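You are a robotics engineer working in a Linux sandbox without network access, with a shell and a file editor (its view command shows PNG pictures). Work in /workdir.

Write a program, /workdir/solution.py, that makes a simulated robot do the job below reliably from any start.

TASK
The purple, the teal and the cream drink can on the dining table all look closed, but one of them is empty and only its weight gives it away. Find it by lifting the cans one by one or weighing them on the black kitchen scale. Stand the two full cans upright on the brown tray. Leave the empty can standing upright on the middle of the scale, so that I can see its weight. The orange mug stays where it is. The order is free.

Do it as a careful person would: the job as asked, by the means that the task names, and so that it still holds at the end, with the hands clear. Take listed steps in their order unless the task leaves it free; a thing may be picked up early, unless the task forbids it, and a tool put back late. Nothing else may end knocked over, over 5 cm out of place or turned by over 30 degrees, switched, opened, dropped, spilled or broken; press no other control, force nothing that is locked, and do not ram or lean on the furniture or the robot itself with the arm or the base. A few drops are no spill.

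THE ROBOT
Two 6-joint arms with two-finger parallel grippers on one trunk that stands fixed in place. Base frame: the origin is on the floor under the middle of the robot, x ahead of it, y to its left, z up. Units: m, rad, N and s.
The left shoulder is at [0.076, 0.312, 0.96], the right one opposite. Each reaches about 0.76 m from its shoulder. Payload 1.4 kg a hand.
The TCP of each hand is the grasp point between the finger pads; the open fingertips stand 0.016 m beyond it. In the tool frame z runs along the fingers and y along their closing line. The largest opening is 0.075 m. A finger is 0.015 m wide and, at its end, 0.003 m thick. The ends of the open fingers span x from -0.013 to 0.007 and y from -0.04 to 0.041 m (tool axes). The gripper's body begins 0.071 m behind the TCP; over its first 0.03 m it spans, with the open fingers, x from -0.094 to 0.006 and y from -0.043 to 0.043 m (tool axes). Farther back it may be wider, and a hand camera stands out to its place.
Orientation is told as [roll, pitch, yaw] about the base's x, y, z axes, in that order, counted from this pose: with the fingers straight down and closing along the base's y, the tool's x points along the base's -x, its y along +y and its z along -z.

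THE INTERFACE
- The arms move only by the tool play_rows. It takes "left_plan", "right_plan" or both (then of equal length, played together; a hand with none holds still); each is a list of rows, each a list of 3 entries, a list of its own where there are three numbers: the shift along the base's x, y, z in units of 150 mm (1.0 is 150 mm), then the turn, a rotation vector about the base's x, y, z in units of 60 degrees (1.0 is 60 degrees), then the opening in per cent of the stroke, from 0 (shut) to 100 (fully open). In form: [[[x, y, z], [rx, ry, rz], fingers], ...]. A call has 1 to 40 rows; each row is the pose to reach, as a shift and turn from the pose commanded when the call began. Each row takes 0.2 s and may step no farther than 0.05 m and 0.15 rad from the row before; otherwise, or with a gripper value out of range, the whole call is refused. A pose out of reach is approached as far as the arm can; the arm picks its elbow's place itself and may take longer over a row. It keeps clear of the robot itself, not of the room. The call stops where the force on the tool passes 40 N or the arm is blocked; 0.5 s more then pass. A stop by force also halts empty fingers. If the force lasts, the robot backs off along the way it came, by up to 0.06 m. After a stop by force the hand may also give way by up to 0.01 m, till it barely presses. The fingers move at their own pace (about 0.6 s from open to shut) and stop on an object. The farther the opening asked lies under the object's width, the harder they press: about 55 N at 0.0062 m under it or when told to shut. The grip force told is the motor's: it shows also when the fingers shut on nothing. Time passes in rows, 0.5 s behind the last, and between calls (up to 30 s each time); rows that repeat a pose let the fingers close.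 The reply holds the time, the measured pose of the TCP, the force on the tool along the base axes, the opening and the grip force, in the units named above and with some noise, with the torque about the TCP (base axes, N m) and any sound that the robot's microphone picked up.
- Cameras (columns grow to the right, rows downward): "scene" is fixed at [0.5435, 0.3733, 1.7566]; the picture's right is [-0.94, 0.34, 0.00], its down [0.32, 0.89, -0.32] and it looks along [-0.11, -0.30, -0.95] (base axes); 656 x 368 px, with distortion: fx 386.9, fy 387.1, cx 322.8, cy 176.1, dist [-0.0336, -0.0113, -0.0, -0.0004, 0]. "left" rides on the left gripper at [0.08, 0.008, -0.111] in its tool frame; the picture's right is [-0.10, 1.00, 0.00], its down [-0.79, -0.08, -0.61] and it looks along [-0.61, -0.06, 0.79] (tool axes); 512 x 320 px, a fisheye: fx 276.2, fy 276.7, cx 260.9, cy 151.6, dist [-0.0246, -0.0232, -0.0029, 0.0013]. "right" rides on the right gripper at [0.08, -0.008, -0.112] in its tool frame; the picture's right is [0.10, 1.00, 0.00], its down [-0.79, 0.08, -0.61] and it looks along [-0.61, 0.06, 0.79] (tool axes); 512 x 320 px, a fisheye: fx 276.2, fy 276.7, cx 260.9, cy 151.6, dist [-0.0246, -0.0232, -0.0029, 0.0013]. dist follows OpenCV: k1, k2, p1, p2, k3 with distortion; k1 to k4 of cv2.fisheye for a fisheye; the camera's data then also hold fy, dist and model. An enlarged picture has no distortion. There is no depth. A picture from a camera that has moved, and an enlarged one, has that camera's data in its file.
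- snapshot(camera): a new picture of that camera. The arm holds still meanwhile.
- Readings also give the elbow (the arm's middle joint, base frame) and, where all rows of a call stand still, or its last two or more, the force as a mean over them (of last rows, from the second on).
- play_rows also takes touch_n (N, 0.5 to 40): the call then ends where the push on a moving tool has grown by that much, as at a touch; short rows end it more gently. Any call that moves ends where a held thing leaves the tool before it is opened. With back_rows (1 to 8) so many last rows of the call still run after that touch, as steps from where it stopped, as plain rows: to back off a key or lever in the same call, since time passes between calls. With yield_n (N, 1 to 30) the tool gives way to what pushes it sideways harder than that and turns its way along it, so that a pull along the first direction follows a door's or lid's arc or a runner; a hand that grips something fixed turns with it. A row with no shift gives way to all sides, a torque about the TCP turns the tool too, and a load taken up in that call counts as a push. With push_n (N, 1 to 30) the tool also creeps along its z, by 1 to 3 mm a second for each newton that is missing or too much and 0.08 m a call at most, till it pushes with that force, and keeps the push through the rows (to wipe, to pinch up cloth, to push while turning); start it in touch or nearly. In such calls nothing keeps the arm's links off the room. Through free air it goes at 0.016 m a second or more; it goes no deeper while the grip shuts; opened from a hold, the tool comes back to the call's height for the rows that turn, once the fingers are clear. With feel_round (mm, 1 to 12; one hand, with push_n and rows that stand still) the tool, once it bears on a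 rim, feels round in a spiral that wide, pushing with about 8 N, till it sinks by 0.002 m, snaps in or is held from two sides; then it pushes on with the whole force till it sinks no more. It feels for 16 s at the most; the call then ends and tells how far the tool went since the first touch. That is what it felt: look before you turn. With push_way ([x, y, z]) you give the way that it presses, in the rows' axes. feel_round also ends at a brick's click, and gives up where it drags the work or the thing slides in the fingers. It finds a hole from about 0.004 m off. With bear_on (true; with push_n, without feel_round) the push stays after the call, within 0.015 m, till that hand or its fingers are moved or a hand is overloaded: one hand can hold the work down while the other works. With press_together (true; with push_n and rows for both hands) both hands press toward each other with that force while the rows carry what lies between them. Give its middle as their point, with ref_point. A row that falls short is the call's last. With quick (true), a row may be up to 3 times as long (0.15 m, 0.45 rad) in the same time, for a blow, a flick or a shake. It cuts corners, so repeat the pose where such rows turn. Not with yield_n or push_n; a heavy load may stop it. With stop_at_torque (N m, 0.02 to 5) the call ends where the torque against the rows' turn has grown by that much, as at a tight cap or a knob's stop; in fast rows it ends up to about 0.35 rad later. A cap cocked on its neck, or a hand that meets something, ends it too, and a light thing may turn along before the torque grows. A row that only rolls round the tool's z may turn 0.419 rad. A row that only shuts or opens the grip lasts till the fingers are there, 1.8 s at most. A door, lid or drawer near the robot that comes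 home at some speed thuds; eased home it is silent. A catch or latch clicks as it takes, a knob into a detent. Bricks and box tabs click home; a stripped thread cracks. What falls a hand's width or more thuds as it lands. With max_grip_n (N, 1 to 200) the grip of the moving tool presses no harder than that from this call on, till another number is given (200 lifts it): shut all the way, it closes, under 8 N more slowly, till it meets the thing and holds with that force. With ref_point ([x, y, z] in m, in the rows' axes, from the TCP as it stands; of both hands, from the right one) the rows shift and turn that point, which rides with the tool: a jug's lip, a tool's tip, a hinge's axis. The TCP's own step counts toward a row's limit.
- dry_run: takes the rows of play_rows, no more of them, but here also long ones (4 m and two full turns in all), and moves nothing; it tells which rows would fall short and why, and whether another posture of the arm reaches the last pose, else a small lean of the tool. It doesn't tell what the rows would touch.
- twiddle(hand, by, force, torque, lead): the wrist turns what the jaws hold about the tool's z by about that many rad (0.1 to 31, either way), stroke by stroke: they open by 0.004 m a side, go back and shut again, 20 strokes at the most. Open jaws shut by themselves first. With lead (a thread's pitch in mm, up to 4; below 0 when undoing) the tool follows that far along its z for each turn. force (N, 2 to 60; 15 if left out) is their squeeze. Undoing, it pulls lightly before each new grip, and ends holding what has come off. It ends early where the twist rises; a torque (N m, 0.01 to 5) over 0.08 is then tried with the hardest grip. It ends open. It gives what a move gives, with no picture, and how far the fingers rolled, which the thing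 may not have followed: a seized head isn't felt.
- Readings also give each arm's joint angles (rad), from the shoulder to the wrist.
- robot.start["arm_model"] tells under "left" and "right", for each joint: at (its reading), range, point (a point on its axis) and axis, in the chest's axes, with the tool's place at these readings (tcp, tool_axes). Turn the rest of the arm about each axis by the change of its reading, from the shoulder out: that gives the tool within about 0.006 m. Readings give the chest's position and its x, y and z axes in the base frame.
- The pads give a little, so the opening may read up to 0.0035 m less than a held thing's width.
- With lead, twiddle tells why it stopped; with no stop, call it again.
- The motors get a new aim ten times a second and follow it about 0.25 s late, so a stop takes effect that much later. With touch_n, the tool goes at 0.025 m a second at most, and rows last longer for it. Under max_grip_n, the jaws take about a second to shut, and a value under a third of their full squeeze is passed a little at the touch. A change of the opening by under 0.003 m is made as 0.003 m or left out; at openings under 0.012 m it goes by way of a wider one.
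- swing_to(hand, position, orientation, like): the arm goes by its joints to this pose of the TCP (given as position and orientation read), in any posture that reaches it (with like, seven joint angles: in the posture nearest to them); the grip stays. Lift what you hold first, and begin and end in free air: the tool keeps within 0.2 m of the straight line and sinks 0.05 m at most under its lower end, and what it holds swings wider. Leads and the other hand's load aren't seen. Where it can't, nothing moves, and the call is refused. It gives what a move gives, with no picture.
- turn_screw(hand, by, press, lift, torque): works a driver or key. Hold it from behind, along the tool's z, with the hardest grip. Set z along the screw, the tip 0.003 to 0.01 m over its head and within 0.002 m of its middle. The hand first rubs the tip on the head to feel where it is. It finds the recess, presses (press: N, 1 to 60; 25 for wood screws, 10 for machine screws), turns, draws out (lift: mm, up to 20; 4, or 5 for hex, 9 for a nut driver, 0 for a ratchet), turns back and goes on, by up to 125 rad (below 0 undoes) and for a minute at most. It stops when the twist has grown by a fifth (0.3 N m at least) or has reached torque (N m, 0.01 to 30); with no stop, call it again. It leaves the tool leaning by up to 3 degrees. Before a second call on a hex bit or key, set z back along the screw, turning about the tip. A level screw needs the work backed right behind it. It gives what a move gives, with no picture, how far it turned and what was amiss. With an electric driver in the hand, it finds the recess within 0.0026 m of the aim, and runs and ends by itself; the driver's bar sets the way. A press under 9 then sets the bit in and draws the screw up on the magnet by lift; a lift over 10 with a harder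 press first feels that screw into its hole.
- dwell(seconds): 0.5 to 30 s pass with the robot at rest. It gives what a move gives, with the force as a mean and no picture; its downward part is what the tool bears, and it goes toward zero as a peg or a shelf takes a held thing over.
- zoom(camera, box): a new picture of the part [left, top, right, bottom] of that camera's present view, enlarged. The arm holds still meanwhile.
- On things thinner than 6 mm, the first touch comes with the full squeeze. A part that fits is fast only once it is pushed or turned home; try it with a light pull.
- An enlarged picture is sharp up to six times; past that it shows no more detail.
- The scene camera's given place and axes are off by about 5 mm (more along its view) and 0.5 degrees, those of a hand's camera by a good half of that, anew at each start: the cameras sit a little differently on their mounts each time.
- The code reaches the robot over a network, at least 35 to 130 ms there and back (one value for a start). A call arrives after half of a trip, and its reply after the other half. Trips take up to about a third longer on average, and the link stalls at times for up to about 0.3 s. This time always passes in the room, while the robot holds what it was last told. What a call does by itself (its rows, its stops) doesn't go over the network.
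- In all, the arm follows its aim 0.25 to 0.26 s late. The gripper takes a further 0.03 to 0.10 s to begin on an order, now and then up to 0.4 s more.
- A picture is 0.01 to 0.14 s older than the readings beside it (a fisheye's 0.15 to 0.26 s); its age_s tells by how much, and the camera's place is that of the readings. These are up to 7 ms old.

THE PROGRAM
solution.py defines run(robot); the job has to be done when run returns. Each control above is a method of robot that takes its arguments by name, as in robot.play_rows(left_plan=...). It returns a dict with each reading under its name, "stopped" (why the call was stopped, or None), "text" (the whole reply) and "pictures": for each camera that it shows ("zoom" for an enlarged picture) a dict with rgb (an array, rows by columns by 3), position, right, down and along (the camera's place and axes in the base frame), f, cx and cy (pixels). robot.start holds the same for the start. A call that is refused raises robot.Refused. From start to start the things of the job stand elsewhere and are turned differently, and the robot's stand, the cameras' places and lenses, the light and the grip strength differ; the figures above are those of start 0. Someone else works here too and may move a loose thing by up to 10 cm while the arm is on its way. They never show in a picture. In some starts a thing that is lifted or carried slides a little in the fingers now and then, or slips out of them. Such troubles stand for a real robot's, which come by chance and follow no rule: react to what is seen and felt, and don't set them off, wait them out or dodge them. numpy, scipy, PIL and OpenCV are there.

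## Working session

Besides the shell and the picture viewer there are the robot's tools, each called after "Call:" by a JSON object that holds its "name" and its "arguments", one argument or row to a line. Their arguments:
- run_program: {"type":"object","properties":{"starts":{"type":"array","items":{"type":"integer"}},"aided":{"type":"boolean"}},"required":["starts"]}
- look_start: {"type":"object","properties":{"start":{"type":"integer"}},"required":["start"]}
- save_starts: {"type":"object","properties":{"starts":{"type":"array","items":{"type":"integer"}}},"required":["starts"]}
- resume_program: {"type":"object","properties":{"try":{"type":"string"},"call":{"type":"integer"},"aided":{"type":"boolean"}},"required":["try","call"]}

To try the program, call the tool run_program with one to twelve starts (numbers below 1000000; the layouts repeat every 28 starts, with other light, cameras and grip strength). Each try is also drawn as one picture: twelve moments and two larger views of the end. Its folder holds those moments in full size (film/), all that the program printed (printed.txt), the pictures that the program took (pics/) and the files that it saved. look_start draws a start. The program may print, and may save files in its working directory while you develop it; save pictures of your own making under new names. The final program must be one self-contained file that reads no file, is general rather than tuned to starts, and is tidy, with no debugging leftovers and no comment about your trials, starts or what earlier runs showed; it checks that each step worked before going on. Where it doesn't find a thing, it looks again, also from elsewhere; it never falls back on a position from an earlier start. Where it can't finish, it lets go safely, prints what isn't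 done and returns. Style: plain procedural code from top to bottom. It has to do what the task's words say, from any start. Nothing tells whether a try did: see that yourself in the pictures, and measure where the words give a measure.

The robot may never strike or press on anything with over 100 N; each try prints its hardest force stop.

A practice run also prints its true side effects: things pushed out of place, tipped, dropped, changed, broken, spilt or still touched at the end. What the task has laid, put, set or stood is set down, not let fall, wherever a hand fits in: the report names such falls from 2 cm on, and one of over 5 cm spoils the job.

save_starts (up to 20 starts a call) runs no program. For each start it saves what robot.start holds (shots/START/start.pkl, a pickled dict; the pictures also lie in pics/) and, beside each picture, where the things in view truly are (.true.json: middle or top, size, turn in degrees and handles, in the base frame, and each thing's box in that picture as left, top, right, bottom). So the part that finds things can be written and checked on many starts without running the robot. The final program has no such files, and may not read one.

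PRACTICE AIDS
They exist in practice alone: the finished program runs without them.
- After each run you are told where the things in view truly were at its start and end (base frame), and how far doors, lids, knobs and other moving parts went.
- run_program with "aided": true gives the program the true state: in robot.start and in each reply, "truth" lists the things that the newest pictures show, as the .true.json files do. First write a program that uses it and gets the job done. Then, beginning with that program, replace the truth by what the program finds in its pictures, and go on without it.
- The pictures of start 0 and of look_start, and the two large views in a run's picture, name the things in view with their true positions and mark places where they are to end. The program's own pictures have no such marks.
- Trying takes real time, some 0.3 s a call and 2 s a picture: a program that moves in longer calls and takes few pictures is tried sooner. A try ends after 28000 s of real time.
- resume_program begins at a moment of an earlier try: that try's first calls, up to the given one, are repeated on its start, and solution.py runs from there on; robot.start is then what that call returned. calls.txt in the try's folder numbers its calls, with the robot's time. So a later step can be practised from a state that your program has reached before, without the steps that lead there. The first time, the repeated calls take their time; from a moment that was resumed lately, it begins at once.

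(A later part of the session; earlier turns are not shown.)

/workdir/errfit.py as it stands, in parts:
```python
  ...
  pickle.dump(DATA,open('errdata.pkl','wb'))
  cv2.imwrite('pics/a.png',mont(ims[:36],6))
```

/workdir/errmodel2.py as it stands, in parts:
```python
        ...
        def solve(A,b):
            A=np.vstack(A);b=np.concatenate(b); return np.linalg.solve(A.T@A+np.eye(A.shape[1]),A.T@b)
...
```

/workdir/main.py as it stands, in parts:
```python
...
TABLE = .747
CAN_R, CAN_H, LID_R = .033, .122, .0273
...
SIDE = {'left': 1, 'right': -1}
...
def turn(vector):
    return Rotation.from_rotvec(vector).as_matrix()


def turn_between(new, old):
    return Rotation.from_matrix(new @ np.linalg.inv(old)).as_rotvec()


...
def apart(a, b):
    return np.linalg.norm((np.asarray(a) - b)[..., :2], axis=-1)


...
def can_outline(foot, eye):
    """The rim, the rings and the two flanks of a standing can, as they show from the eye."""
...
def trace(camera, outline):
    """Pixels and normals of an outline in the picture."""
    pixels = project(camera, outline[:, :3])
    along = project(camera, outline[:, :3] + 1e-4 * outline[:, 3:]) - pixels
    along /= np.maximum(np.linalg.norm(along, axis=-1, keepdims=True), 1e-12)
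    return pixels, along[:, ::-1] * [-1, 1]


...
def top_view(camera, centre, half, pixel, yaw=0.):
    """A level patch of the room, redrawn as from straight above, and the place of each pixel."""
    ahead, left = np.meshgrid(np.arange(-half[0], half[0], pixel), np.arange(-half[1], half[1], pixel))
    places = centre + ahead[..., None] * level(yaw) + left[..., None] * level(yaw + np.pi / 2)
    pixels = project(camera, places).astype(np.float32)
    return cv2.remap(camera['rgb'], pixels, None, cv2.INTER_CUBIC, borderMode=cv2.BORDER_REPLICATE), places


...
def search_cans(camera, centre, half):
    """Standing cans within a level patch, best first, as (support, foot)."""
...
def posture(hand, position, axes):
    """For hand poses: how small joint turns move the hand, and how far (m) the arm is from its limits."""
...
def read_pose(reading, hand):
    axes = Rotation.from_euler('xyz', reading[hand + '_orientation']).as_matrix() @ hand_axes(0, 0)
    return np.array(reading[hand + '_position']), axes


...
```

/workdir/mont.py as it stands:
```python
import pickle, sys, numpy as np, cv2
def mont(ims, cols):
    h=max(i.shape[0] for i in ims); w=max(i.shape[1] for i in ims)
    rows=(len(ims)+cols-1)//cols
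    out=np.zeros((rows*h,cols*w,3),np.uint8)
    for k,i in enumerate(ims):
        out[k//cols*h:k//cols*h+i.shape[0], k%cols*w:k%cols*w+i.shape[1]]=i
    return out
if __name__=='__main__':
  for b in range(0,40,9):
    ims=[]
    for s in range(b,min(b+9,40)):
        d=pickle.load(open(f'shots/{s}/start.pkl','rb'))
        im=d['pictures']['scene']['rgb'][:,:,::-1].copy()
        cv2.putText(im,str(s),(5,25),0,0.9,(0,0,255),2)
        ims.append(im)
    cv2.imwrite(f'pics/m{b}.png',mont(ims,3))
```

Call:
{"name": "run_program", "arguments": {
  "starts": [0,2,5,7],
  "aided": true
}}

```text
start 0: the program ran to its end; ended at 208 s after 219 calls; force stops 0; side effects: none; picture: runs/006_start0/film.png
truly, at the start (base frame, m): drink can middle [0.44, 0.163, 0.808], turned 156.0 degrees; amenity tray middle [0.648, 0.211, 0.758], turned 153.0 degrees; drink can middle [0.445, -0.126, 0.808], turned 49.0 degrees; empty can middle [0.383, 0.03, 0.808], turned -151.0 degrees; kitchen scale pan top [0.63, -0.081, 0.765], turned 180.0 degrees; kitchen scale tare button middle [0.575, 0.023, 0.766], slid to -0.0 (shut 0.0, open 0.002); kitchen scale middle [0.63, -0.063, 0.756], turned 180.0 degrees
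truly, at the end (base frame, m): drink can middle [0.683, 0.185, 0.813], turned 164.0 degrees; amenity tray middle [0.648, 0.211, 0.758], turned 153.0 degrees; drink can middle [0.609, 0.231, 0.813], turned 92.0 degrees; empty can middle [0.627, -0.085, 0.826], turned -158.0 degrees; kitchen scale pan top [0.63, -0.081, 0.765], turned 180.0 degrees
truly, parts that move: kitchen scale tare button slides from 0 (shut) to 2 (open) mm: -0 at the start, -0 to -0 on the way, -0 at the end
only 2 standing cans were seen
only 1 standing cans were seen
only 2 standing cans were seen
only 2 standing cans were seen
only 1 standing cans were seen
only 2 standing cans were seen
only 2 standing cans were seen
only 2 standing cans were seen
only 2 standing cans were seen
only 1 standing cans were seen
only 2 standing cans were seen
only 2 standing cans were seen
only 2 standing cans were seen

start 2: the program ran to its end; ended at 180 s after 158 calls; force stops 0; side effects: none; picture: runs/006_start2/film.png
truly, at the start (base frame, m): drink can middle [0.438, 0.14, 0.808], turned -50.0 degrees; amenity tray middle [0.685, 0.1, 0.758], turned 16.0 degrees; drink can middle [0.471, -0.103, 0.808], turned 12.0 degrees; empty can middle [0.422, 0.007, 0.808], turned 130.0 degrees; kitchen scale pan top [0.63, -0.181, 0.765], turned 180.0 degrees; kitchen scale tare button middle [0.575, -0.077, 0.766], slid to -0.0 (shut 0.0, open 0.002)
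truly, at the end (base frame, m): drink can middle [0.714, 0.117, 0.813], turned -43.0 degrees; amenity tray middle [0.685, 0.1, 0.758], turned 16.0 degrees; drink can middle [0.615, 0.096, 0.813], turned 55.0 degrees; empty can middle [0.626, -0.168, 0.826], turned 119.0 degrees; kitchen scale pan top [0.63, -0.181, 0.765], turned 180.0 degrees
truly, parts that move: kitchen scale tare button slides from 0 (shut) to 2 (open) mm: -0 at the start, -0 to -0 on the way, -0 at the end
only 2 standing cans were seen
only 2 standing cans were seen
only 2 standing cans were seen
only 2 standing cans were seen
only 2 standing cans were seen
Done.

start 5: the program ran to its end; ended at 53 s after 124 calls; force stops 0; side effects: none; picture: runs/006_start5/film.png
truly, at the start (base frame, m): drink can middle [0.402, 0.131, 0.808], turned -35.0 degrees; amenity tray middle [0.642, 0.162, 0.758], turned 155.0 degrees; drink can middle [0.312, -0.202, 0.808], turned 126.0 degrees; empty can middle [0.331, -0.078, 0.808], turned -146.0 degrees; kitchen scale pan top [0.58, -0.131, 0.765], turned 180.0 degrees; kitchen scale tare button middle [0.525, -0.027, 0.766], slid to -0.0 (shut 0.0, open 0.002); kitchen scale middle [0.58, -0.113, 0.756], turned 180.0 degrees
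truly, at the end (base frame, m): drink can middle [0.402, 0.131, 0.808], turned -35.0 degrees; amenity tray middle [0.642, 0.162, 0.758], turned 155.0 degrees; drink can middle [0.312, -0.202, 0.808], turned 126.0 degrees; empty can middle [0.331, -0.078, 0.808], turned -146.0 degrees; kitchen scale pan top [0.58, -0.131, 0.765], turned 180.0 degrees
truly, parts that move: kitchen scale tare button slides from 0 (shut) to 2 (open) mm: -0 at the start, -0 to -0 on the way, -0 at the end
only 2 standing cans were seen
only 2 standing cans were seen
only 2 standing cans were seen
only 2 standing cans were seen
only 2 standing cans were seen
only 2 standing cans were seen
only 2 standing cans were seen
only 2 standing cans were seen
only 2 standing cans were seen
only 2 standing cans were seen
only 2 standing cans were seen
only 2 standing cans were seen
only 2 standing cans were seen
only 2 standing cans were seen
only 2 standing cans were seen
only 2 standing cans were seen

start 7: the program ran to its end; ended at 229 s after 231 calls; force stops 0; side effects: none; picture: runs/006_start7/film.png
truly, at the start (base frame, m): drink can middle [0.455, 0.067, 0.808], turned -42.0 degrees; amenity tray middle [0.751, 0.093, 0.758], turned -157.0 degrees; drink can middle [0.441, -0.196, 0.808], turned 139.0 degrees; empty can middle [0.465, -0.046, 0.808], turned -18.0 degrees; kitchen scale pan top [0.63, -0.181, 0.765], turned 180.0 degrees; kitchen scale tare button middle [0.575, -0.077, 0.766], slid to -0.0 (shut 0.0, open 0.002); kitchen scale middle [0.63, -0.163, 0.756], turned 180.0 degrees
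truly, at the end (base frame, m): drink can middle [0.412, 0.137, 0.808], turned -38.0 degrees; amenity tray middle [0.751, 0.093, 0.758], turned -157.0 degrees; drink can middle [0.742, 0.111, 0.813], turned 174.0 degrees; empty can middle [0.632, -0.176, 0.826], turned -12.0 degrees; kitchen scale pan top [0.63, -0.181, 0.765], turned 180.0 degrees
truly, parts that move: kitchen scale tare button slides from 0 (shut) to 2 (open) mm: -0 at the start, -0 to -0 on the way, -0 at the end
the can is not where it was seen
only 2 standing cans were seen
only 2 standing cans were seen
only 2 standing cans were seen
only 2 standing cans were seen
only 2 standing cans were seen
only 2 standing cans were seen
only 2 standing cans were seen
only 2 standing cans were seen
only 2 standing cans were seen
only 2 standing cans were seen
only 2 standing cans were seen
only 2 standing cans were seen
```

```bash
cd /workdir && cat > lg.py <<'E'
import pickle,sys,glob,numpy as np
np.set_printoptions(precision=3,suppress=True,linewidth=200)
def load(run,s): return pickle.load(open(f'runs/{int(run):03d}_start{s}/log.pkl','rb'))
def mm(v): return ' '.join('%4.0f'%(1e3*x) for x in v)
def mo(v): return mm(v[:3])+' /'+' '.join('%5.1f'%np.degrees(x) for x in v[3:6])
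def show(L,skip=(),only=None):
    n=0
    for e in L:
        if e[0]!='note':
            n+=e[0]!='start'
            if e[0]=='play_rows' and e[2]['stopped'] and 'stop' not in skip and (only is None or 'stop' in only): print(n,'STOP',e[2]['stopped'][:150])
            continue
        k,*a=e[1]
        if k in skip or (only and k not in only): continue
        if k=='boxes': t=' '.join('%.2f %s %.0f'%(b.score,b.centre[:2],np.degrees(b.yaw)) for b in a)
        elif k=='can': t='%.2f %.2f %s'%tuple(a)
        elif k=='sight': t='%s %.2f %s'%(a[0],a[1],mo(a[2]))
        elif k=='sighted': t='%s %.2f full %s  resid %s'%(a[0],a[1],mo(a[2]),mm(a[4]))
        elif k=='held': t='%s %.2f %s  d %s'%(a[0],a[1],mo(a[2]),mm(a[3]))
        elif k=='heft': r=a[1];h=a[0]; t='%s F%s T%s w %.4f g %.1f at %s'%(h,r[h+'_force'],r[h+'_wrist_torque'],r[h+'_grip_width'],r[h+'_gripper_force'],mm(a[2]))
        elif k=='touch': r=a[3];h=a[0]; t='%s %s F%s'%(bool(a[1]),mm(a[2]),r[h+'_force'])
        elif k in('at grip','carried'): t=mm(a[1])
        elif k=='route': t='room %.3f'%a[1]
        elif k=='reading': t=str(a[3:])
        elif k=='plans': t=' | '.join('%s %s t%.0f y%.0f m%.0f'%(p[0],p[1],np.degrees(p[2]),np.degrees(p[3]),p[4]*1e3) for p in a[0])
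        else: t=' '.join(str(np.round(x,3)) if isinstance(x,(float,list,np.ndarray)) else str(x) for x in a)
        print(n,k,t)
if __name__=='__main__':
    a=sys.argv; show(load(a[1],a[2]),[x[1:] for x in a[3:] if x[0]=='-'],[x for x in a[3:] if x[0]!='-'] or None)
E
python lg.py 6 0 | head -105; python lg.py 6 5 | head -12
```

```text
5 boxes 0.91 [ 0.624 -0.058] 90 0.89 [0.644 0.218] 153
6 display [0.828 0.194]
7 can 0.78 0.89 [0.376 0.035 0.747]
8 can 0.71 0.68 [0.434 0.171 0.747]
9 can 0.67 0.78 [ 0.438 -0.123  0.747]
9 plans left tray t50 y-19 m29 | left tray t50 y-40 m29 | left tray t50 y-38 m29
14 sight left 0.85   -3   14  -10 /  1.8   1.7   1.1
14 sighted left 0.85 full   -5   16   -9 /  1.5   2.0   0.5  resid   -3    0    1
14 replan 0.873 -0.332 0.029
17 sight left 0.78    4   -0   -2 /  0.6   1.1   0.1
17 sighted left 0.78 full    1    1   -2 /  0.2   0.4   0.1  resid   -3    0    2
19 at grip    0    0    1
21 heft left F[-3.1, 1.4, -6.2] T[-0.02, -0.16, 0.04] w 0.0654 g 16.4 at  -17    5    4
22 heft left F[-0.3, 0.0, -5.1] T[-0.05, -0.07, 0.01] w 0.0654 g 16.8 at    1   -2   42
23 heft left F[-0.3, -0.5, -1.3] T[-0.02, 0.06, -0.02] w 0.0654 g 16.4 at    4   -3   37
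23 spot [0.689 0.195 0.755] 0.029 [3.2]
23 route room 0.044
24 held left 0.61    0    3    2 / -1.9  -1.0   0.0  d    3   -1    0
25 carried   -6    2   -7
26 held left 0.60   -1    2   -2 /  0.5   1.1  -0.0  d   -3   -1    1
27 carried    2   -2    2
28 held left 0.63   -1    2    1 / -2.2  -1.8  -0.0  d    3    1   -1
29 carried   -0   -2   -1
30 held left 0.66    1    0   -1 /  0.3   1.0   0.0  d   -1   -1    0
31 carried   -0    0   -0
32 held left 0.67    1   -0    0 /  0.0   1.1   0.0  d    0    0    0
33 carried    1   -1   -2
34 held left 0.66   -1    2    0 / -2.1  -2.9  -0.0  d    2    1   -3
37 STOP stopped in row 2 (left hand): the force on the tool changed by as much as was asked; the commanded pose now lies on the row's line, as far along as th
37 touch True  -13    2   -4 F[1.3, -0.3, -0.8]
43 boxes 0.91 [ 0.624 -0.058] 90 0.86 [0.644 0.218] 153
44 can 0.80 0.89 [0.375 0.035 0.747]
45 can 0.75 0.83 [0.677 0.192 0.755]
46 can 0.65 0.79 [ 0.438 -0.123  0.747]
46 plans right scale t45 y47 m30 | left tray t45 y-38 m25
51 sight right 0.85  -19   12   12 /  2.3  -1.5   1.7
51 sighted right 0.85 full  -20   10   11 /  2.7  -2.3   2.9  resid    1   -1   -0
51 replan 0.785 0.815 0.03
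54 sight right 0.83    1    0   -1 / -0.1   0.5  -0.0
54 sighted right 0.83 full   -0   -1   -1 /  0.3  -0.1   0.2  resid   -1   -1    1
56 at grip    1    0    1
58 heft right F[0.7, -1.0, -3.2] T[0.05, -0.07, 0.01] w 0.0638 g 16.3 at   -0   -1   21
59 heft right F[0.4, -0.6, -2.1] T[0.01, -0.01, 0.01] w 0.0638 g 16.0 at   -0   -0   45
60 heft right F[0.0, -0.5, 1.1] T[-0.07, 0.04, 0.02] w 0.0638 g 16.3 at    2    3   38
60 spot [ 0.624 -0.072  0.765] 0.034 [0.5]
60 route room 0.020
61 held right 0.68   -2   -1   -2 / -1.2   1.6  -0.0  d   -5   -2    2
62 carried   -2   -2   -5
63 held right 0.68    0    0    0 / -0.1   0.4   0.0  d    0   -0    0
64 carried    0    3    2
65 held right 0.53    2    0   -0 / -0.1   1.1  -0.0  d   -0   -0   -0
66 carried   -0   -1    0
67 held right 0.64   -0   -1   19 /  2.2  -1.9  -0.0  d   16    0   10
68 carried    1   -2    1
69 held right 0.63   -3   -4   -0 /  1.5  -1.5  -0.0  d   -1    1    1
70 carried    2   -0    2
71 held right 0.67   -1   -1  -18 / -0.3   0.7  -0.0  d  -14   -0  -11
73 STOP stopped in row 2 (right hand): the force on the tool changed by as much as was asked; the commanded pose now lies on the row's line, as far along as t
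73 touch True   -2   -1   15 F[-3.0, -0.6, -0.2]
79 boxes 0.83 [ 0.624 -0.058] 90 0.86 [0.644 0.218] 153
80 can 0.76 0.90 [ 0.622 -0.08   0.765]
81 can 0.74 0.83 [0.677 0.192 0.755]
82 can 0.66 0.79 [ 0.438 -0.123  0.747]
83 reading []
83 plans left tray t45 y-48 m25
88 sight left 0.78    3   -9   -3 /  0.7  -0.2  -0.3
88 sighted left 0.78 full    1  -10   -3 /  1.0  -0.6   1.4  resid   -2    4   -0
88 replan 0.785 -0.841 0.025
90 sight left 0.75    3   -5    2 /  0.7   0.4  -0.0
90 sighted left 0.75 full    3   -6    1 /  0.7  -0.0   0.9  resid   -2    3   -1
92 at grip   -1   -0    1
94 heft left F[0.7, -0.5, -5.3] T[-0.11, -0.17, 0.01] w 0.0654 g 16.4 at   -4    6    2
95 heft left F[2.1, -2.0, -5.3] T[0.01, -0.04, -0.01] w 0.0650 g 16.7 at   -6    6   32
96 heft left F[2.1, -2.5, -2.4] T[0.03, 0.04, -0.02] w 0.0650 g 16.1 at    1   -1   32
96 spot [0.599 0.241 0.755] 0.026 [3.85]
96 route room 0.039
97 held left 0.68    3    1    2 /  3.1   2.5   0.0  d   -2   -3    5
98 carried   -4    1  -11
99 held left 0.67    2   -3    0 /  2.1   1.7   0.0  d   -0    0    0
100 carried   -1   -6   12
101 held left 0.68    6   -4    1 /  2.1   3.0   0.0  d    1   -0   -0
102 carried    0   -4    6
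103 held left 0.67    5   -3   -0 /  2.3   3.5   0.0  d   -1   -0    0
104 carried   -1   -3    4
105 held left 0.64    8   -2   -0 /  1.1   4.6   0.0  d    0    0   -1
106 carried    0   -1   -3
107 held left 0.66    5   -0    0 /  0.2   3.6   0.0  d   -0    0    0
110 STOP stopped in row 7 (left hand): the force on the tool changed by as much as was asked; the commanded pose now lies on the row's line, as far along as th
110 touch True   -2   -0   -6 F[-0.4, 0.0, -0.4]
116 boxes 0.83 [ 0.624 -0.058] 90 0.83 [0.644 0.218] 153
117 can 0.76 0.47 [ 0.624 -0.08   0.765]
118 can 0.76 0.86 [0.602 0.238 0.755]
119 can 0.72 0.82 [0.677 0.192 0.755]
120 can 0.53 0.24 [ 0.864 -0.034  0.747]
121 can 0.46 0.29 [ 0.59  -0.19   0.747]
122 can 0.30 0.29 [ 0.242 -0.336  0.747]
123 can 0.30 0.12 [ 0.585 -0.334  0.747]
123 setback only 2 standing cans were seen
124 boxes 0.83 [ 0.624 -0.058] 90 0.83 [0.642 0.22 ] 153
125 can 0.76 0.48 [ 0.624 -0.08   0.765]
126 can 0.74 0.50 [0.605 0.237 0.755]
127 can 0.72 0.83 [0.677 0.192 0.755]
128 can 0.45 0.29 [ 0.59  -0.19   0.747]
129 can 0.30 0.14 [ 0.587 -0.334  0.747]
130 can 0.30 0.28 [ 0.242 -0.336  0.747]
5 boxes 0.80 [ 0.574 -0.118] 90 0.91 [0.638 0.158] 156
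6 display [0.716 0.025]
7 can 0.78 0.86 [0.394 0.126 0.747]
8 can 0.75 0.43 [ 0.325 -0.082  0.747]
9 can 0.60 0.14 [ 0.842 -0.103  0.747]
10 can 0.56 0.79 [ 0.305 -0.21   0.747]
11 can 0.44 0.03 [ 0.582 -0.031  0.765]
12 can 0.34 0.25 [ 0.367 -0.197  0.747]
12 setback only 2 standing cans were seen
13 boxes 0.80 [ 0.574 -0.118] 90 0.91 [0.638 0.158] 156
14 can 0.78 0.86 [0.394 0.126 0.747]
15 can 0.75 0.42 [ 0.325 -0.082  0.747]Exception ignored on flushing sys.stdout:
BrokenPipeError: [Errno 32] Broken pipe
```

```bash
cd /workdir && cat > fr.py <<'E'
from lg import *
from main import *
import kin
def lags(L):
    st=L[0][2]; M=st['arm_model']; cmd={h:read_pose(st,h) for h in SIDE}; prev=st; ok={h:True for h in SIDE}; n=0
    for e in L:
        if e[0]=='note': continue
        n+=e[0]!='start'
        if e[0]!='play_rows': continue
        h='left' if 'left_plan' in e[1] else 'right'; row=e[1][h+'_plan'][-1]; r=e[2]
        if r['stopped']: ok[h]=False; yield n,h,r['stopped'],None,None,None; continue
        cmd[h]=(cmd[h][0]+np.array(row[0])*.15,turn(np.array(row[1])*np.pi/3)@cmd[h][1])
        p,R=read_pose(r,h); J=posture(h,p,R)[0]; d=np.r_[cmd[h][0]-p,turn_between(cmd[h][1],R)]
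        p0,R0=read_pose(prev,h); dq=np.linalg.solve(posture(h,(p+p0)/2,turn(turn_between(R,R0)/2)@R0)[0],np.r_[p-p0,turn_between(R,R0)]); prev=r
        if ok[h]: yield n,h,np.linalg.solve(J,d),dq,J.T@np.r_[r[h+'_force'],r[h+'_wrist_torque']],d
if __name__=='__main__':
  np.set_printoptions(precision=1,suppress=True,linewidth=200,formatter={'float':lambda x:'%5.1f'%x})
  for n,h,lag,dq,tau,d in lags(load(sys.argv[1],sys.argv[2])):
    if dq is None: print(n,h,lag); continue
    print('%3d'%n,h[0],'lag',np.degrees(lag),'dq',np.degrees(dq),'tau',tau,'d',d[:3]*1e3)
E
python fr.py 6 0 | head -48
```

```text
  1 l lag [  0.2  -0.4   0.2  -0.2  -0.2  -0.1] dq [  6.2  -8.9   5.7 -16.4   1.1 -36.9] tau [ -0.2  -0.3  -1.2  -0.8   0.2   0.1] d [ -1.2   1.1   1.1]
  2 l lag [  0.1  -0.3   0.2  -0.1  -0.2  -0.3] dq [ 11.6  -0.5   0.1  -0.4  -0.2   0.2] tau [ -0.2  -0.2  -1.3  -1.0   0.1  -0.0] d [ -0.7  -0.0   0.5]
  3 r lag [  0.2  -0.6   0.4  -0.1  -0.3  -0.2] dq [  6.0 -17.9   6.7  -9.7   1.0 -42.2] tau [ -0.2   0.1  -0.3  -0.3   0.1   0.0] d [ -2.3  -0.2   0.7]
  4 r lag [ -0.1  -0.0   0.1  -0.2  -0.4  -0.5] dq [-148.4  -1.5   0.5   0.4 -15.9 -43.1] tau [  0.2  -0.1  -0.3  -0.1  -0.1   0.1] d [  0.5  -0.2  -0.2]
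 10 l lag [  0.0  -0.2   0.1  -0.1  -0.1  -0.4] dq [  0.1   0.0   0.0   0.2   0.0  -0.1] tau [ -0.3  -0.2  -1.0  -0.7   0.1  -0.0] d [ -0.2  -0.0   0.5]
 11 l lag [ -0.1   0.4  -0.7   0.2  -0.2   0.3] dq [-86.8  -0.6   0.8  -0.1  -4.4 -13.1] tau [  0.1   0.0   0.5   0.4  -0.1  -0.0] d [  2.1  -0.4   1.8]
 12 l lag [ -0.2  -0.9   0.6  -0.2  -0.2  -0.1] dq [  0.0 -16.5  36.2 -49.3  -0.1   1.1] tau [ -0.1  -0.0  -1.1  -0.8   0.1  -0.0] d [ -1.7   0.1   1.4]
 13 l lag [ -0.2   0.8   0.0  -0.4  -0.4  -0.4] dq [  0.0   2.8  13.6 -17.9   0.3  -0.1] tau [ -0.1  -0.4  -0.2   0.0   0.0   0.0] d [  0.4  -0.6  -3.4]
 15 l lag [ -0.1   0.7  -0.7  -0.7  -0.2  -0.0] dq [ -2.8  14.4  -0.6 -13.9  -1.6  -2.6] tau [  0.3   0.3   1.6   0.8  -0.1   0.1] d [  5.3  -2.1   2.2]
 16 l lag [ -0.1   0.6  -0.6  -0.4  -0.0   0.3] dq [  0.1   0.0  -0.6  -0.9   0.0   0.0] tau [ -0.4  -0.2  -0.6  -0.3   0.2  -0.1] d [  3.8  -1.8   1.7]
 18 l lag [ -0.1   0.6  -0.7  -0.4  -0.0   0.1] dq [ -0.0   5.3  -1.8  -3.4   0.3   0.6] tau [  0.2   0.2   1.6   0.9  -0.1   0.0] d [  4.3  -2.2   1.9]
 19 l lag [  0.0   0.7  -0.5  -0.8   0.3  -0.1] dq [  0.1   9.7  -4.6  -5.0  -0.2   0.1] tau [  0.5   0.1   1.2   0.6  -0.2   0.0] d [  4.0  -2.4   0.7]
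 20 l lag [ -0.1   0.6  -0.4  -0.6   0.5  -0.2] dq [  0.1   0.1  -0.1  -0.2  -0.2   0.1] tau [  0.2  -0.4   0.5   0.2  -0.1   0.0] d [  2.6  -3.5   0.3]
 21 l lag [  0.1  -1.9  -1.9  -1.5   0.5   0.1] dq [  0.2  -3.7  -1.0   9.5   0.7  -0.3] tau [  0.1   2.5   3.1   1.4  -0.1   0.0] d [ 19.0  -8.4  26.7]
 22 l lag [  0.2  -2.0  -1.5  -2.4   0.4   0.2] dq [  0.0  -3.6  -4.0   3.4   0.2   0.1] tau [ -0.0   1.9   1.9   0.8   0.0  -0.0] d [ 17.7  -6.0  29.6]
 23 l lag [  0.3  -0.7  -0.4  -3.4   0.2   0.3] dq [  0.1   1.1   1.9  -4.9  -0.0   0.0] tau [ -0.3   0.6   0.6   0.3   0.1  -0.0] d [ 13.8  -3.2  17.7]
 25 l lag [  0.2  -0.9  -2.0  -2.0  -0.1   0.4] dq [  0.1   0.0  -1.2   2.8   0.1   0.1] tau [ -0.5   1.7   2.8   1.4   0.2  -0.1] d [ 18.6  -5.4  24.4]
 27 l lag [  0.4  -0.6  -1.8  -2.0   0.3   0.1] dq [  3.6  10.6 -14.8   3.4   0.7   1.3] tau [ -0.3   1.8   3.2   1.6   0.1  -0.1] d [ 17.1  -3.0  22.5]
 29 l lag [  0.4  -0.6  -1.7  -2.2   0.1   0.1] dq [  2.9  11.3 -16.8   6.1   0.6  -0.1] tau [ -0.2   2.0   3.8   2.0   0.1  -0.0] d [ 17.2  -0.9  23.5]
 31 l lag [  0.2  -0.5  -1.7  -2.5  -0.0   0.0] dq [  2.5  11.4 -19.0   7.6  -0.1   0.1] tau [ -0.0   1.6   2.2   1.3   0.0  -0.0] d [ 17.0  -1.0  23.9]
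 33 l lag [  0.3  -0.7  -1.6  -2.6  -0.1  -0.2] dq [  1.4  14.8 -26.2  11.4  -0.7  -0.3] tau [ -0.4   3.6   4.8   3.2   0.1  -0.0] d [ 15.5   0.7  26.2]
 35 l lag [  0.2  -0.7  -0.6  -3.7  -0.2  -0.3] dq [  0.1   1.4   0.5  -1.9   0.0  -0.2] tau [ -0.2   1.1   0.4   0.0   0.1  -0.0] d [ 15.3  -0.1  22.1]
 36 l lag [  0.1  -0.7  -0.7  -3.8  -0.2  -0.4] dq [  0.0   0.1   0.9  -0.9   0.1   0.0] tau [  0.1   1.2   0.5   0.1  -0.0   0.0] d [ 16.1  -1.0  23.2]
37 left stopped in row 2 (left hand): the force on the tool changed by as much as was asked; the commanded pose now lies on the row's line, as far along as the tool got
 47 r lag [  0.0   0.3   0.2  -0.2  -0.2  -0.2] dq [ -0.2   0.2  -0.1   0.1  -0.2   0.2] tau [ -0.0   0.0   0.3   0.2  -0.0  -0.0] d [  0.8  -0.1  -2.0]
 48 r lag [ -0.3   0.3  -0.2  -0.3  -0.1  -0.5] dq [144.6  -0.1   0.6  -0.1  14.6  40.6] tau [ -0.3   0.1   0.1   0.0   0.1  -0.0] d [  2.8   0.4  -0.4]
 49 r lag [ -0.1   0.6   0.4  -0.8  -0.1  -0.6] dq [ -0.2   1.4  19.2 -46.2   0.1   0.2] tau [  0.4  -0.4   0.0   0.3  -0.2   0.1] d [  1.6   0.0  -5.0]
 50 r lag [ -0.0   0.4   0.3  -0.3  -0.2  -0.7] dq [  0.0   5.1  10.5 -15.3   0.2  -0.1] tau [ -0.4  -0.7  -0.4  -0.0   0.2  -0.0] d [ -0.5  -0.5  -3.5]
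 52 r lag [ -0.4   0.7  -1.1   0.2  -0.7  -0.8] dq [ -2.3  12.7  -3.3  -5.3   0.4  -0.3] tau [  0.0  -0.0   1.2   0.9  -0.0   0.0] d [  4.6   2.0   0.9]
 53 r lag [ -0.5   0.5  -0.5   0.1  -0.9  -0.7] dq [ -0.4   0.4  -1.8   0.5  -0.3  -0.0] tau [  0.6   0.1   0.2   0.2  -0.2   0.0] d [  2.4   0.2  -0.6]
 55 r lag [ -0.2   0.7  -0.8  -0.1  -0.7  -0.5] dq [  0.1   3.8  -1.6  -1.5   0.0   0.0] tau [ -0.0   0.7   1.8   1.1   0.0  -0.0] d [  3.2   2.9  -0.2]
 56 r lag [ -0.2   0.6  -0.5  -0.6  -0.6  -0.4] dq [  0.3   8.1  -5.4  -2.8   0.2   0.2] tau [  0.1  -0.2   0.8   0.6  -0.0   0.0] d [  2.5   2.9  -0.7]
 57 r lag [ -0.2   0.5  -0.2  -0.3  -0.6  -0.4] dq [  0.0   0.1  -0.3  -0.2   0.0   0.0] tau [  0.1   0.1   1.0   0.6  -0.1  -0.0] d [  1.0   1.1  -1.9]
 58 r lag [ -0.1  -0.7  -0.5   0.5  -0.6  -0.3] dq [ -0.1  -2.5  -2.4   5.7  -0.0  -0.1] tau [ -0.6   1.4   1.0   0.4   0.2  -0.1] d [  1.5   2.2   7.2]
 59 r lag [  0.0  -0.5  -0.6   0.4  -0.3  -0.2] dq [ -0.0  -2.9  -1.9   4.2  -0.2   0.1] tau [ -0.3   0.9   0.8   0.3   0.1  -0.0] d [  1.5   2.6   6.8]
 60 r lag [  0.0   0.8   0.1  -0.3  -0.1  -0.1] dq [  0.1   1.0   1.3  -3.6   0.1   0.0] tau [ -0.1  -0.4  -0.2   0.0   0.1  -0.0] d [ -1.1  -0.2  -6.0]
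 62 r lag [  0.1   0.6  -0.7   0.3  -0.1  -0.3] dq [  0.3  -0.1  -0.0   1.7   0.3   0.3] tau [ -0.2   0.6   1.2   0.7   0.0  -0.1] d [  0.8   1.7  -1.4]
 64 r lag [ -0.3   0.8  -0.8   0.8  -0.8  -0.8] dq [-16.3   6.1 -10.8   5.2 -10.2 -10.8] tau [  0.8   0.2   1.6   1.0  -0.3   0.1] d [  1.2  -0.9  -2.9]
 66 r lag [ -0.1   0.8  -0.7   0.4  -0.5  -0.7] dq [-14.0  13.9 -23.4  13.2  -9.0 -10.2] tau [  0.8   0.9   2.8   2.1  -0.4   0.3] d [  1.0   0.0  -3.4]
 68 r lag [  0.2   1.0  -1.0   0.5   0.1  -0.1] dq [  1.9   6.8 -16.0   7.8   1.6   2.3] tau [  1.2   1.3   3.6   3.0  -0.5   0.2] d [  0.5   1.9  -4.1]
 70 r lag [  0.3   0.7  -0.3   0.1   0.1  -0.0] dq [  1.8  10.1 -19.0   8.1   2.5   2.7] tau [ -0.5  -1.4  -2.1  -1.8   0.1  -0.2] d [ -1.4   2.2  -6.5]
 72 r lag [  0.2   1.3  -0.9   0.1   0.1  -0.1] dq [  0.0  -1.4   9.2  -7.6  -0.1   0.0] tau [ -0.2  -0.8  -0.7  -0.4   0.0  -0.0] d [ -0.1   2.3  -8.0]
73 right stopped in row 2 (right hand): the force on the tool changed by as much as was asked; the commanded pose now lies on the row's line, as far along as the tool got
110 left stopped in row 7 (left hand): the force on the tool changed by as much as was asked; the commanded pose now lies on the row's line, as far along as the tool got
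```

```bash
cd /workdir && cat > fr2.py <<'E'
from fr import *
import sys
np.set_printoptions(precision=2,suppress=True,linewidth=200)
for s in sys.argv[2:]:
    D=[x for x in lags(load(sys.argv[1],s)) if x[3] is not None]
    for h in SIDE:
        G=[x for x in D if x[1]==h and abs(x[5][2])<.012]
        o=[]
        for i in range(6):
            up=[x[2][i] for x in G if x[3][i]>.02]; dn=[x[2][i] for x in G if x[3][i]<-.02]
            o.append('%5.2f/%5.2f'%(np.degrees(np.median(up)) if up else np.nan,np.degrees(np.median(dn)) if dn else np.nan))
        print(s,h,'  '.join(o))
E
python fr2.py 6 0 2 7; python - <<'E'
import cv2
from lg import *
from mont import mont
ims=[];Z=[]
for s in (0,2,7):
    L=load(6,s); k=0
    for i,e in enumerate(L):
        if e[0]=='note' and e[1][0]=='held':
            k+=1
            if k in(1,7,10,13): ims.append(list(L[i-1][2]['pictures'].values())[0]['rgb'][::-1,::-1,::-1].copy()); cv2.putText(ims[-1],f'{s} {k} %.2f'%e[1][2],(5,25),0,.7,(0,0,255),2)
        if e[0]=='note' and e[1][0]=='reading' and len(Z)<=(0,2,7).index(s): Z.append(cv2.resize(e[1][1]['rgb'][:,:,::-1],(512,291)))
cv2.imwrite('pics/a.png',mont(ims[:8]+Z,4))
E
```

```text
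0 left  0.14/-0.08   0.70/-0.64   0.20/-0.62    nan/-0.41    nan/-0.18    nan/-0.02
0 right  0.20/-0.23   0.72/-0.50   0.26/-0.70   0.44/-0.21   0.10/-0.49  -0.08/-0.59
2 left  0.09/-0.41   0.37/-0.60   0.70/-0.49    nan/-0.61   0.08/-0.19    nan/-0.07
2 right -0.02/-0.41   0.73/-0.70   0.47/-0.62   0.19/-0.58   0.18/-0.71   0.07/-0.42
7 left -0.07/-0.10   0.53/-0.73   0.19/-0.55   0.44/-0.44   0.31/-0.31  -0.23/-0.31
7 right  0.01/-0.36   0.30/-0.93   0.27/-0.20   0.21/-0.26   0.03/-0.72   0.12/-0.47
```

View /workdir/pics/a.png

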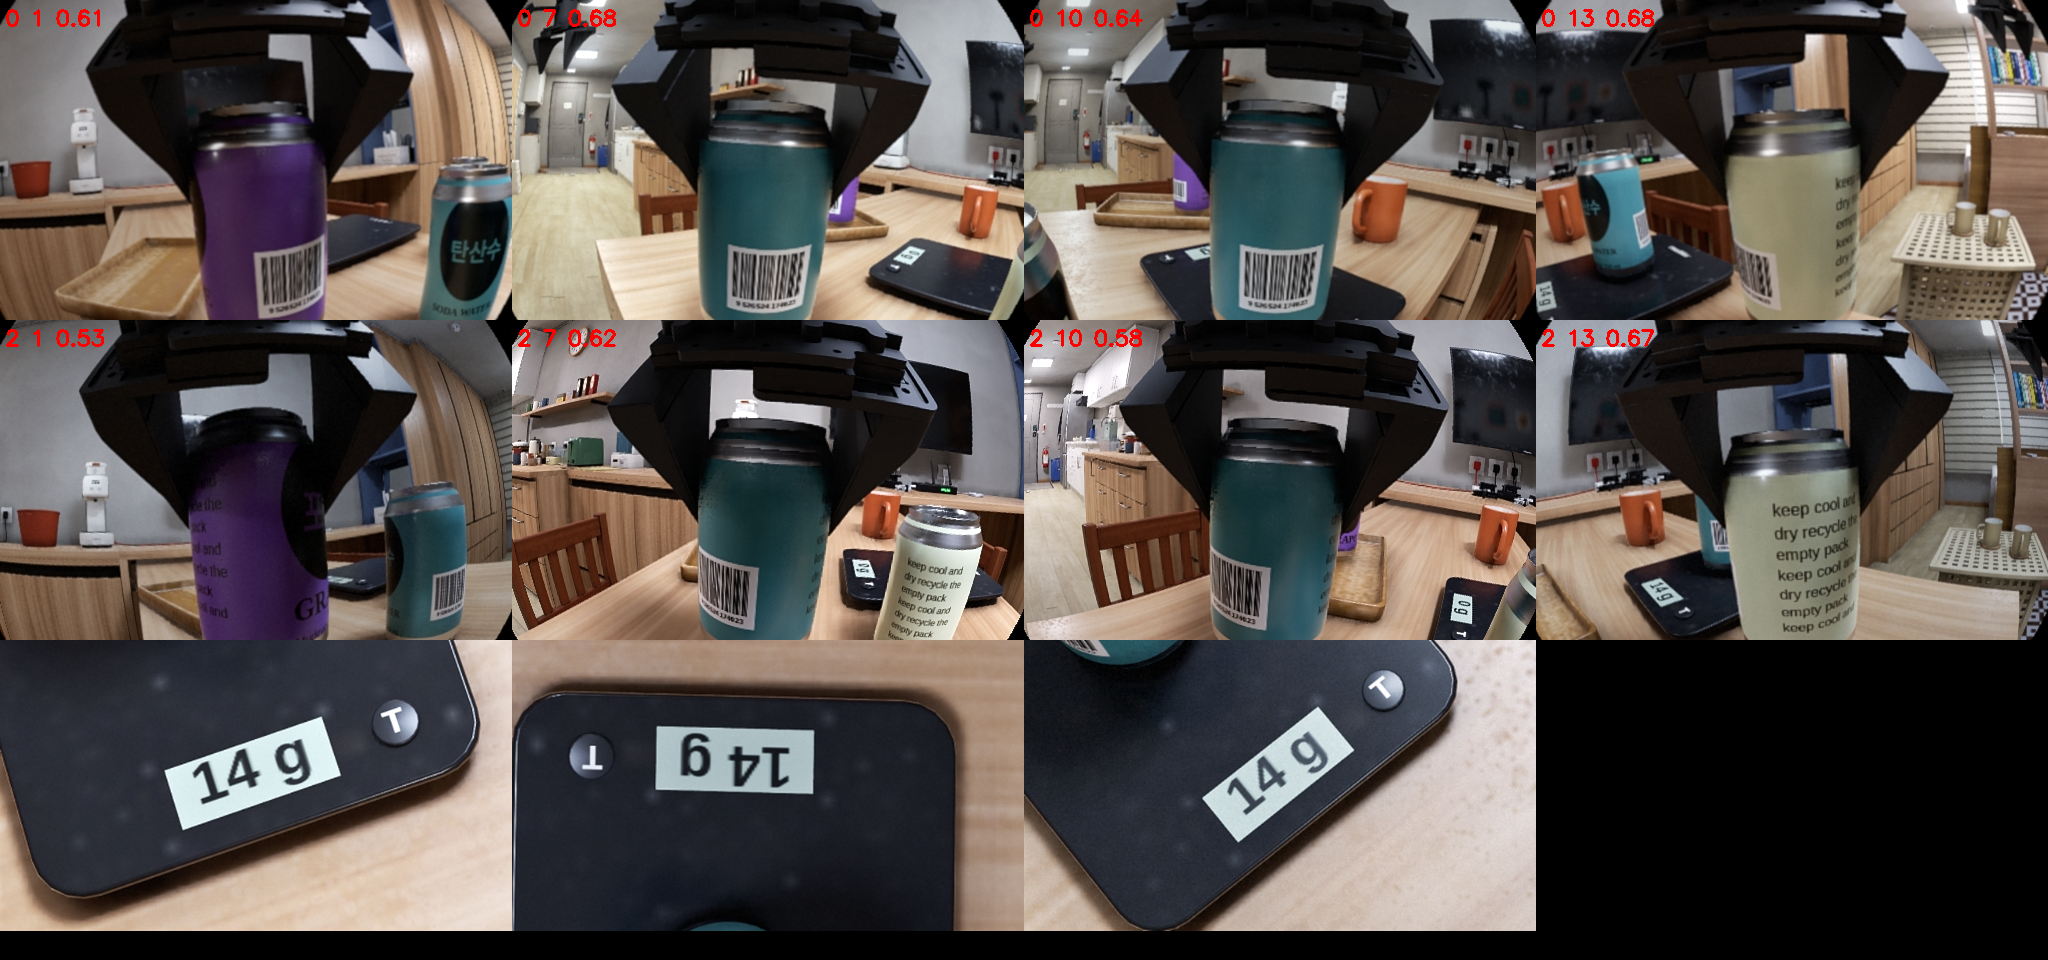

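```bash
cd /workdir && cat > zt.py <<'E'
from lg import *
from main import *
def shrink(c,centre,res):
    g=min(1,res*np.linalg.norm(centre-c['position'])/c['f'])
    return dict(c,rgb=cv2.resize(c['rgb'],None,fx=g,fy=g,interpolation=cv2.INTER_AREA),f=c['f']*g,cx=(c['cx']+.5)*g-.5,cy=(c['cy']+.5)*g-.5)
D=[]
for s in (0,2,5,7):
    L=load(6,s)
    for i,e in enumerate(L):
        if e[0]=='note' and e[1][0]=='can':
            r=L[i-1][2]; foot=e[1][3]; ok=any(x['name'].endswith(' can') and apart(x['centre'],foot)<.025 for x in r['truth'])
            D.append((r['pictures']['zoom'],foot,ok))
print(len(D)); D=D[::2]
for res in (600,800,1000,1300):
    S=[(([0]+[c[0] for c in search_cans(shrink(c,f,res),f,(.01,.01))[:1]])[-1],ok) for c,f,ok in D]
    print(res,np.sort([s for s,k in S if k])[:6],np.sort([s for s,k in S if not k])[-6:])
E
python zt.py
```

```text
335
600 [0.641 0.719 0.722 0.722 0.725 0.725] [0.58  0.582 0.693 0.705 0.707 0.707]
800 [0.727 0.727 0.727 0.728 0.73  0.73 ] [0.52  0.522 0.695 0.701 0.708 0.71 ]
1000 [0.447 0.723 0.723 0.724 0.724 0.724] [0.469 0.474 0.686 0.693 0.696 0.709]
1300 [0.416 0.503 0.506 0.532 0.696 0.7  ] [0.431 0.441 0.632 0.635 0.643 0.698]
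```

```bash
cd /workdir && cat >> zt.py <<'E'
import cv2
from mont import mont
ims=[];seen=[]
for c,f,ok in D:
    if ok: continue
    c=shrink(c,f,800); C=search_cans(c,f,(.01,.01))[:1]
    if C and C[0][0]>.4 and not any(apart(f,g)<.02 for g in seen):
        seen.append(f); im=c['rgb'][:,:,::-1].copy()
        for u in trace(c,can_outline(C[0][1],c['position']))[0]: cv2.circle(im,tuple(np.round(u).astype(int)),0,(0,255,0))
        cv2.putText(im,'%.2f %s'%(C[0][0],C[0][1][:2]),(3,15),0,.45,(0,0,255),1); ims.append(im)
cv2.imwrite('pics/a.png',mont(ims,4))
E
sed -i 's/for res in (600,800,1000,1300)/for res in ()/' zt.py; python zt.py
```

```text
335
```

View /workdir/pics/a.png

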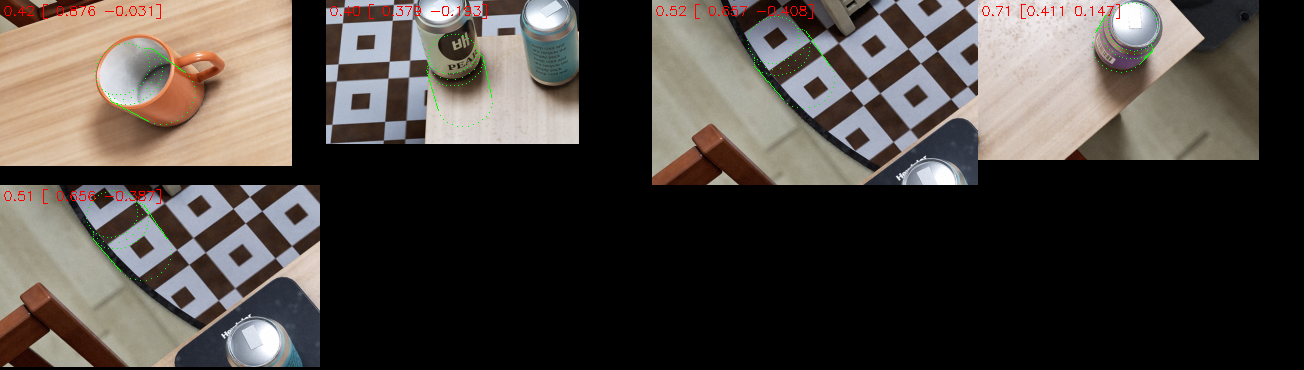

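```bash
cd /workdir && python lg.py 6 7 can setback plans spot sight | head -42 | tail -34; python - <<'E'
from lg import *
from main import *
L=load(6,7)
r=[e[2] for e in L if e[0]=='snapshot' and e[1]['camera']=='scene'][-1]; c=r['pictures']['scene']
for sc,f in search_cans(c,np.array([.56,.02,TABLE]),(.34,.38)): print(round(sc,2),f)
im=cv2.resize(c['rgb'][:,:,::-1],None,fx=2,fy=2,interpolation=cv2.INTER_CUBIC)
view,places=top_view(c,np.array([.56,.02,TABLE+CAN_H]),(.37,.41),.0015)
from mont import mont
cv2.imwrite('pics/a.png',np.hstack([im[:547,200:1100],view[:,:,::-1]]))
E
```

```text
25 can 0.72 0.87 [ 0.459 -0.037  0.747]
26 can 0.64 0.86 [0.406 0.146 0.747]
26 plans left tray t65 y-34 m4 | left tray t65 y-40 m4 | left tray t65 y-52 m4
31 sight left 0.76   19   26   -4 /  1.4   1.6   3.2
34 sight left 0.76    9   13   -5 /  0.6   1.0   1.0
40 spot [0.44  0.    0.747] 0.017 [0.8]
61 can 0.75 0.81 [ 0.436 -0.187  0.747]
62 can 0.67 0.86 [0.447 0.005 0.747]
63 can 0.63 0.85 [0.406 0.146 0.747]
63 plans left tray t65 y-44 m5 | right scale t45 y38 m30 | left tray t65 y-52 m5
68 sight right 0.90   -8    8    5 / -1.2  -2.1   0.9
71 sight right 0.83   -1    1    0 / -0.8   0.5   0.1
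77 spot [ 0.626 -0.168  0.765] 0.034 [0.8 0.5]
98 can 0.77 0.39 [ 0.623 -0.166  0.765]
99 can 0.75 0.82 [ 0.436 -0.187  0.747]
100 can 0.60 0.33 [ 0.655 -0.386  0.747]
101 can 0.59 0.85 [0.406 0.146 0.747]
102 can 0.41 0.14 [ 0.857 -0.103  0.747]
103 can 0.38 0.12 [ 0.653 -0.312  0.747]
104 can 0.35 0.04 [0.457 0.182 0.747]
104 setback only 2 standing cans were seen
106 can 0.77 0.83 [ 0.626 -0.166  0.765]
107 can 0.74 0.82 [ 0.436 -0.187  0.747]
108 can 0.59 0.36 [ 0.656 -0.385  0.747]
109 can 0.58 0.85 [0.406 0.146 0.747]
110 plans left tray t65 y-44 m5 | left tray t65 y-52 m5
115 sight left 0.75    3    5   -2 /  1.6   0.8   0.5
118 sight left 0.74    0    6   -2 /  0.2   0.2   0.2
124 spot [0.746 0.119 0.755] 0.007 [4.25]
145 can 0.77 0.37 [ 0.63  -0.164  0.765]
146 can 0.71 0.76 [0.738 0.12  0.755]
147 can 0.61 0.20 [ 0.654 -0.335  0.747]
148 can 0.58 0.85 [0.406 0.146 0.747]
149 can 0.39 0.08 [ 0.654 -0.279  0.747]
0.78 [ 0.626 -0.174  0.747]
0.73 [0.738 0.115 0.747]
0.61 [0.406 0.145 0.747]
0.49 [ 0.656 -0.317  0.747]
0.35 [0.572 0.24  0.747]
0.35 [ 0.864 -0.118  0.747]
0.3 [0.457 0.18  0.747]
0.3 [ 0.783 -0.277  0.747]
0.24 [0.659 0.119 0.747]
```

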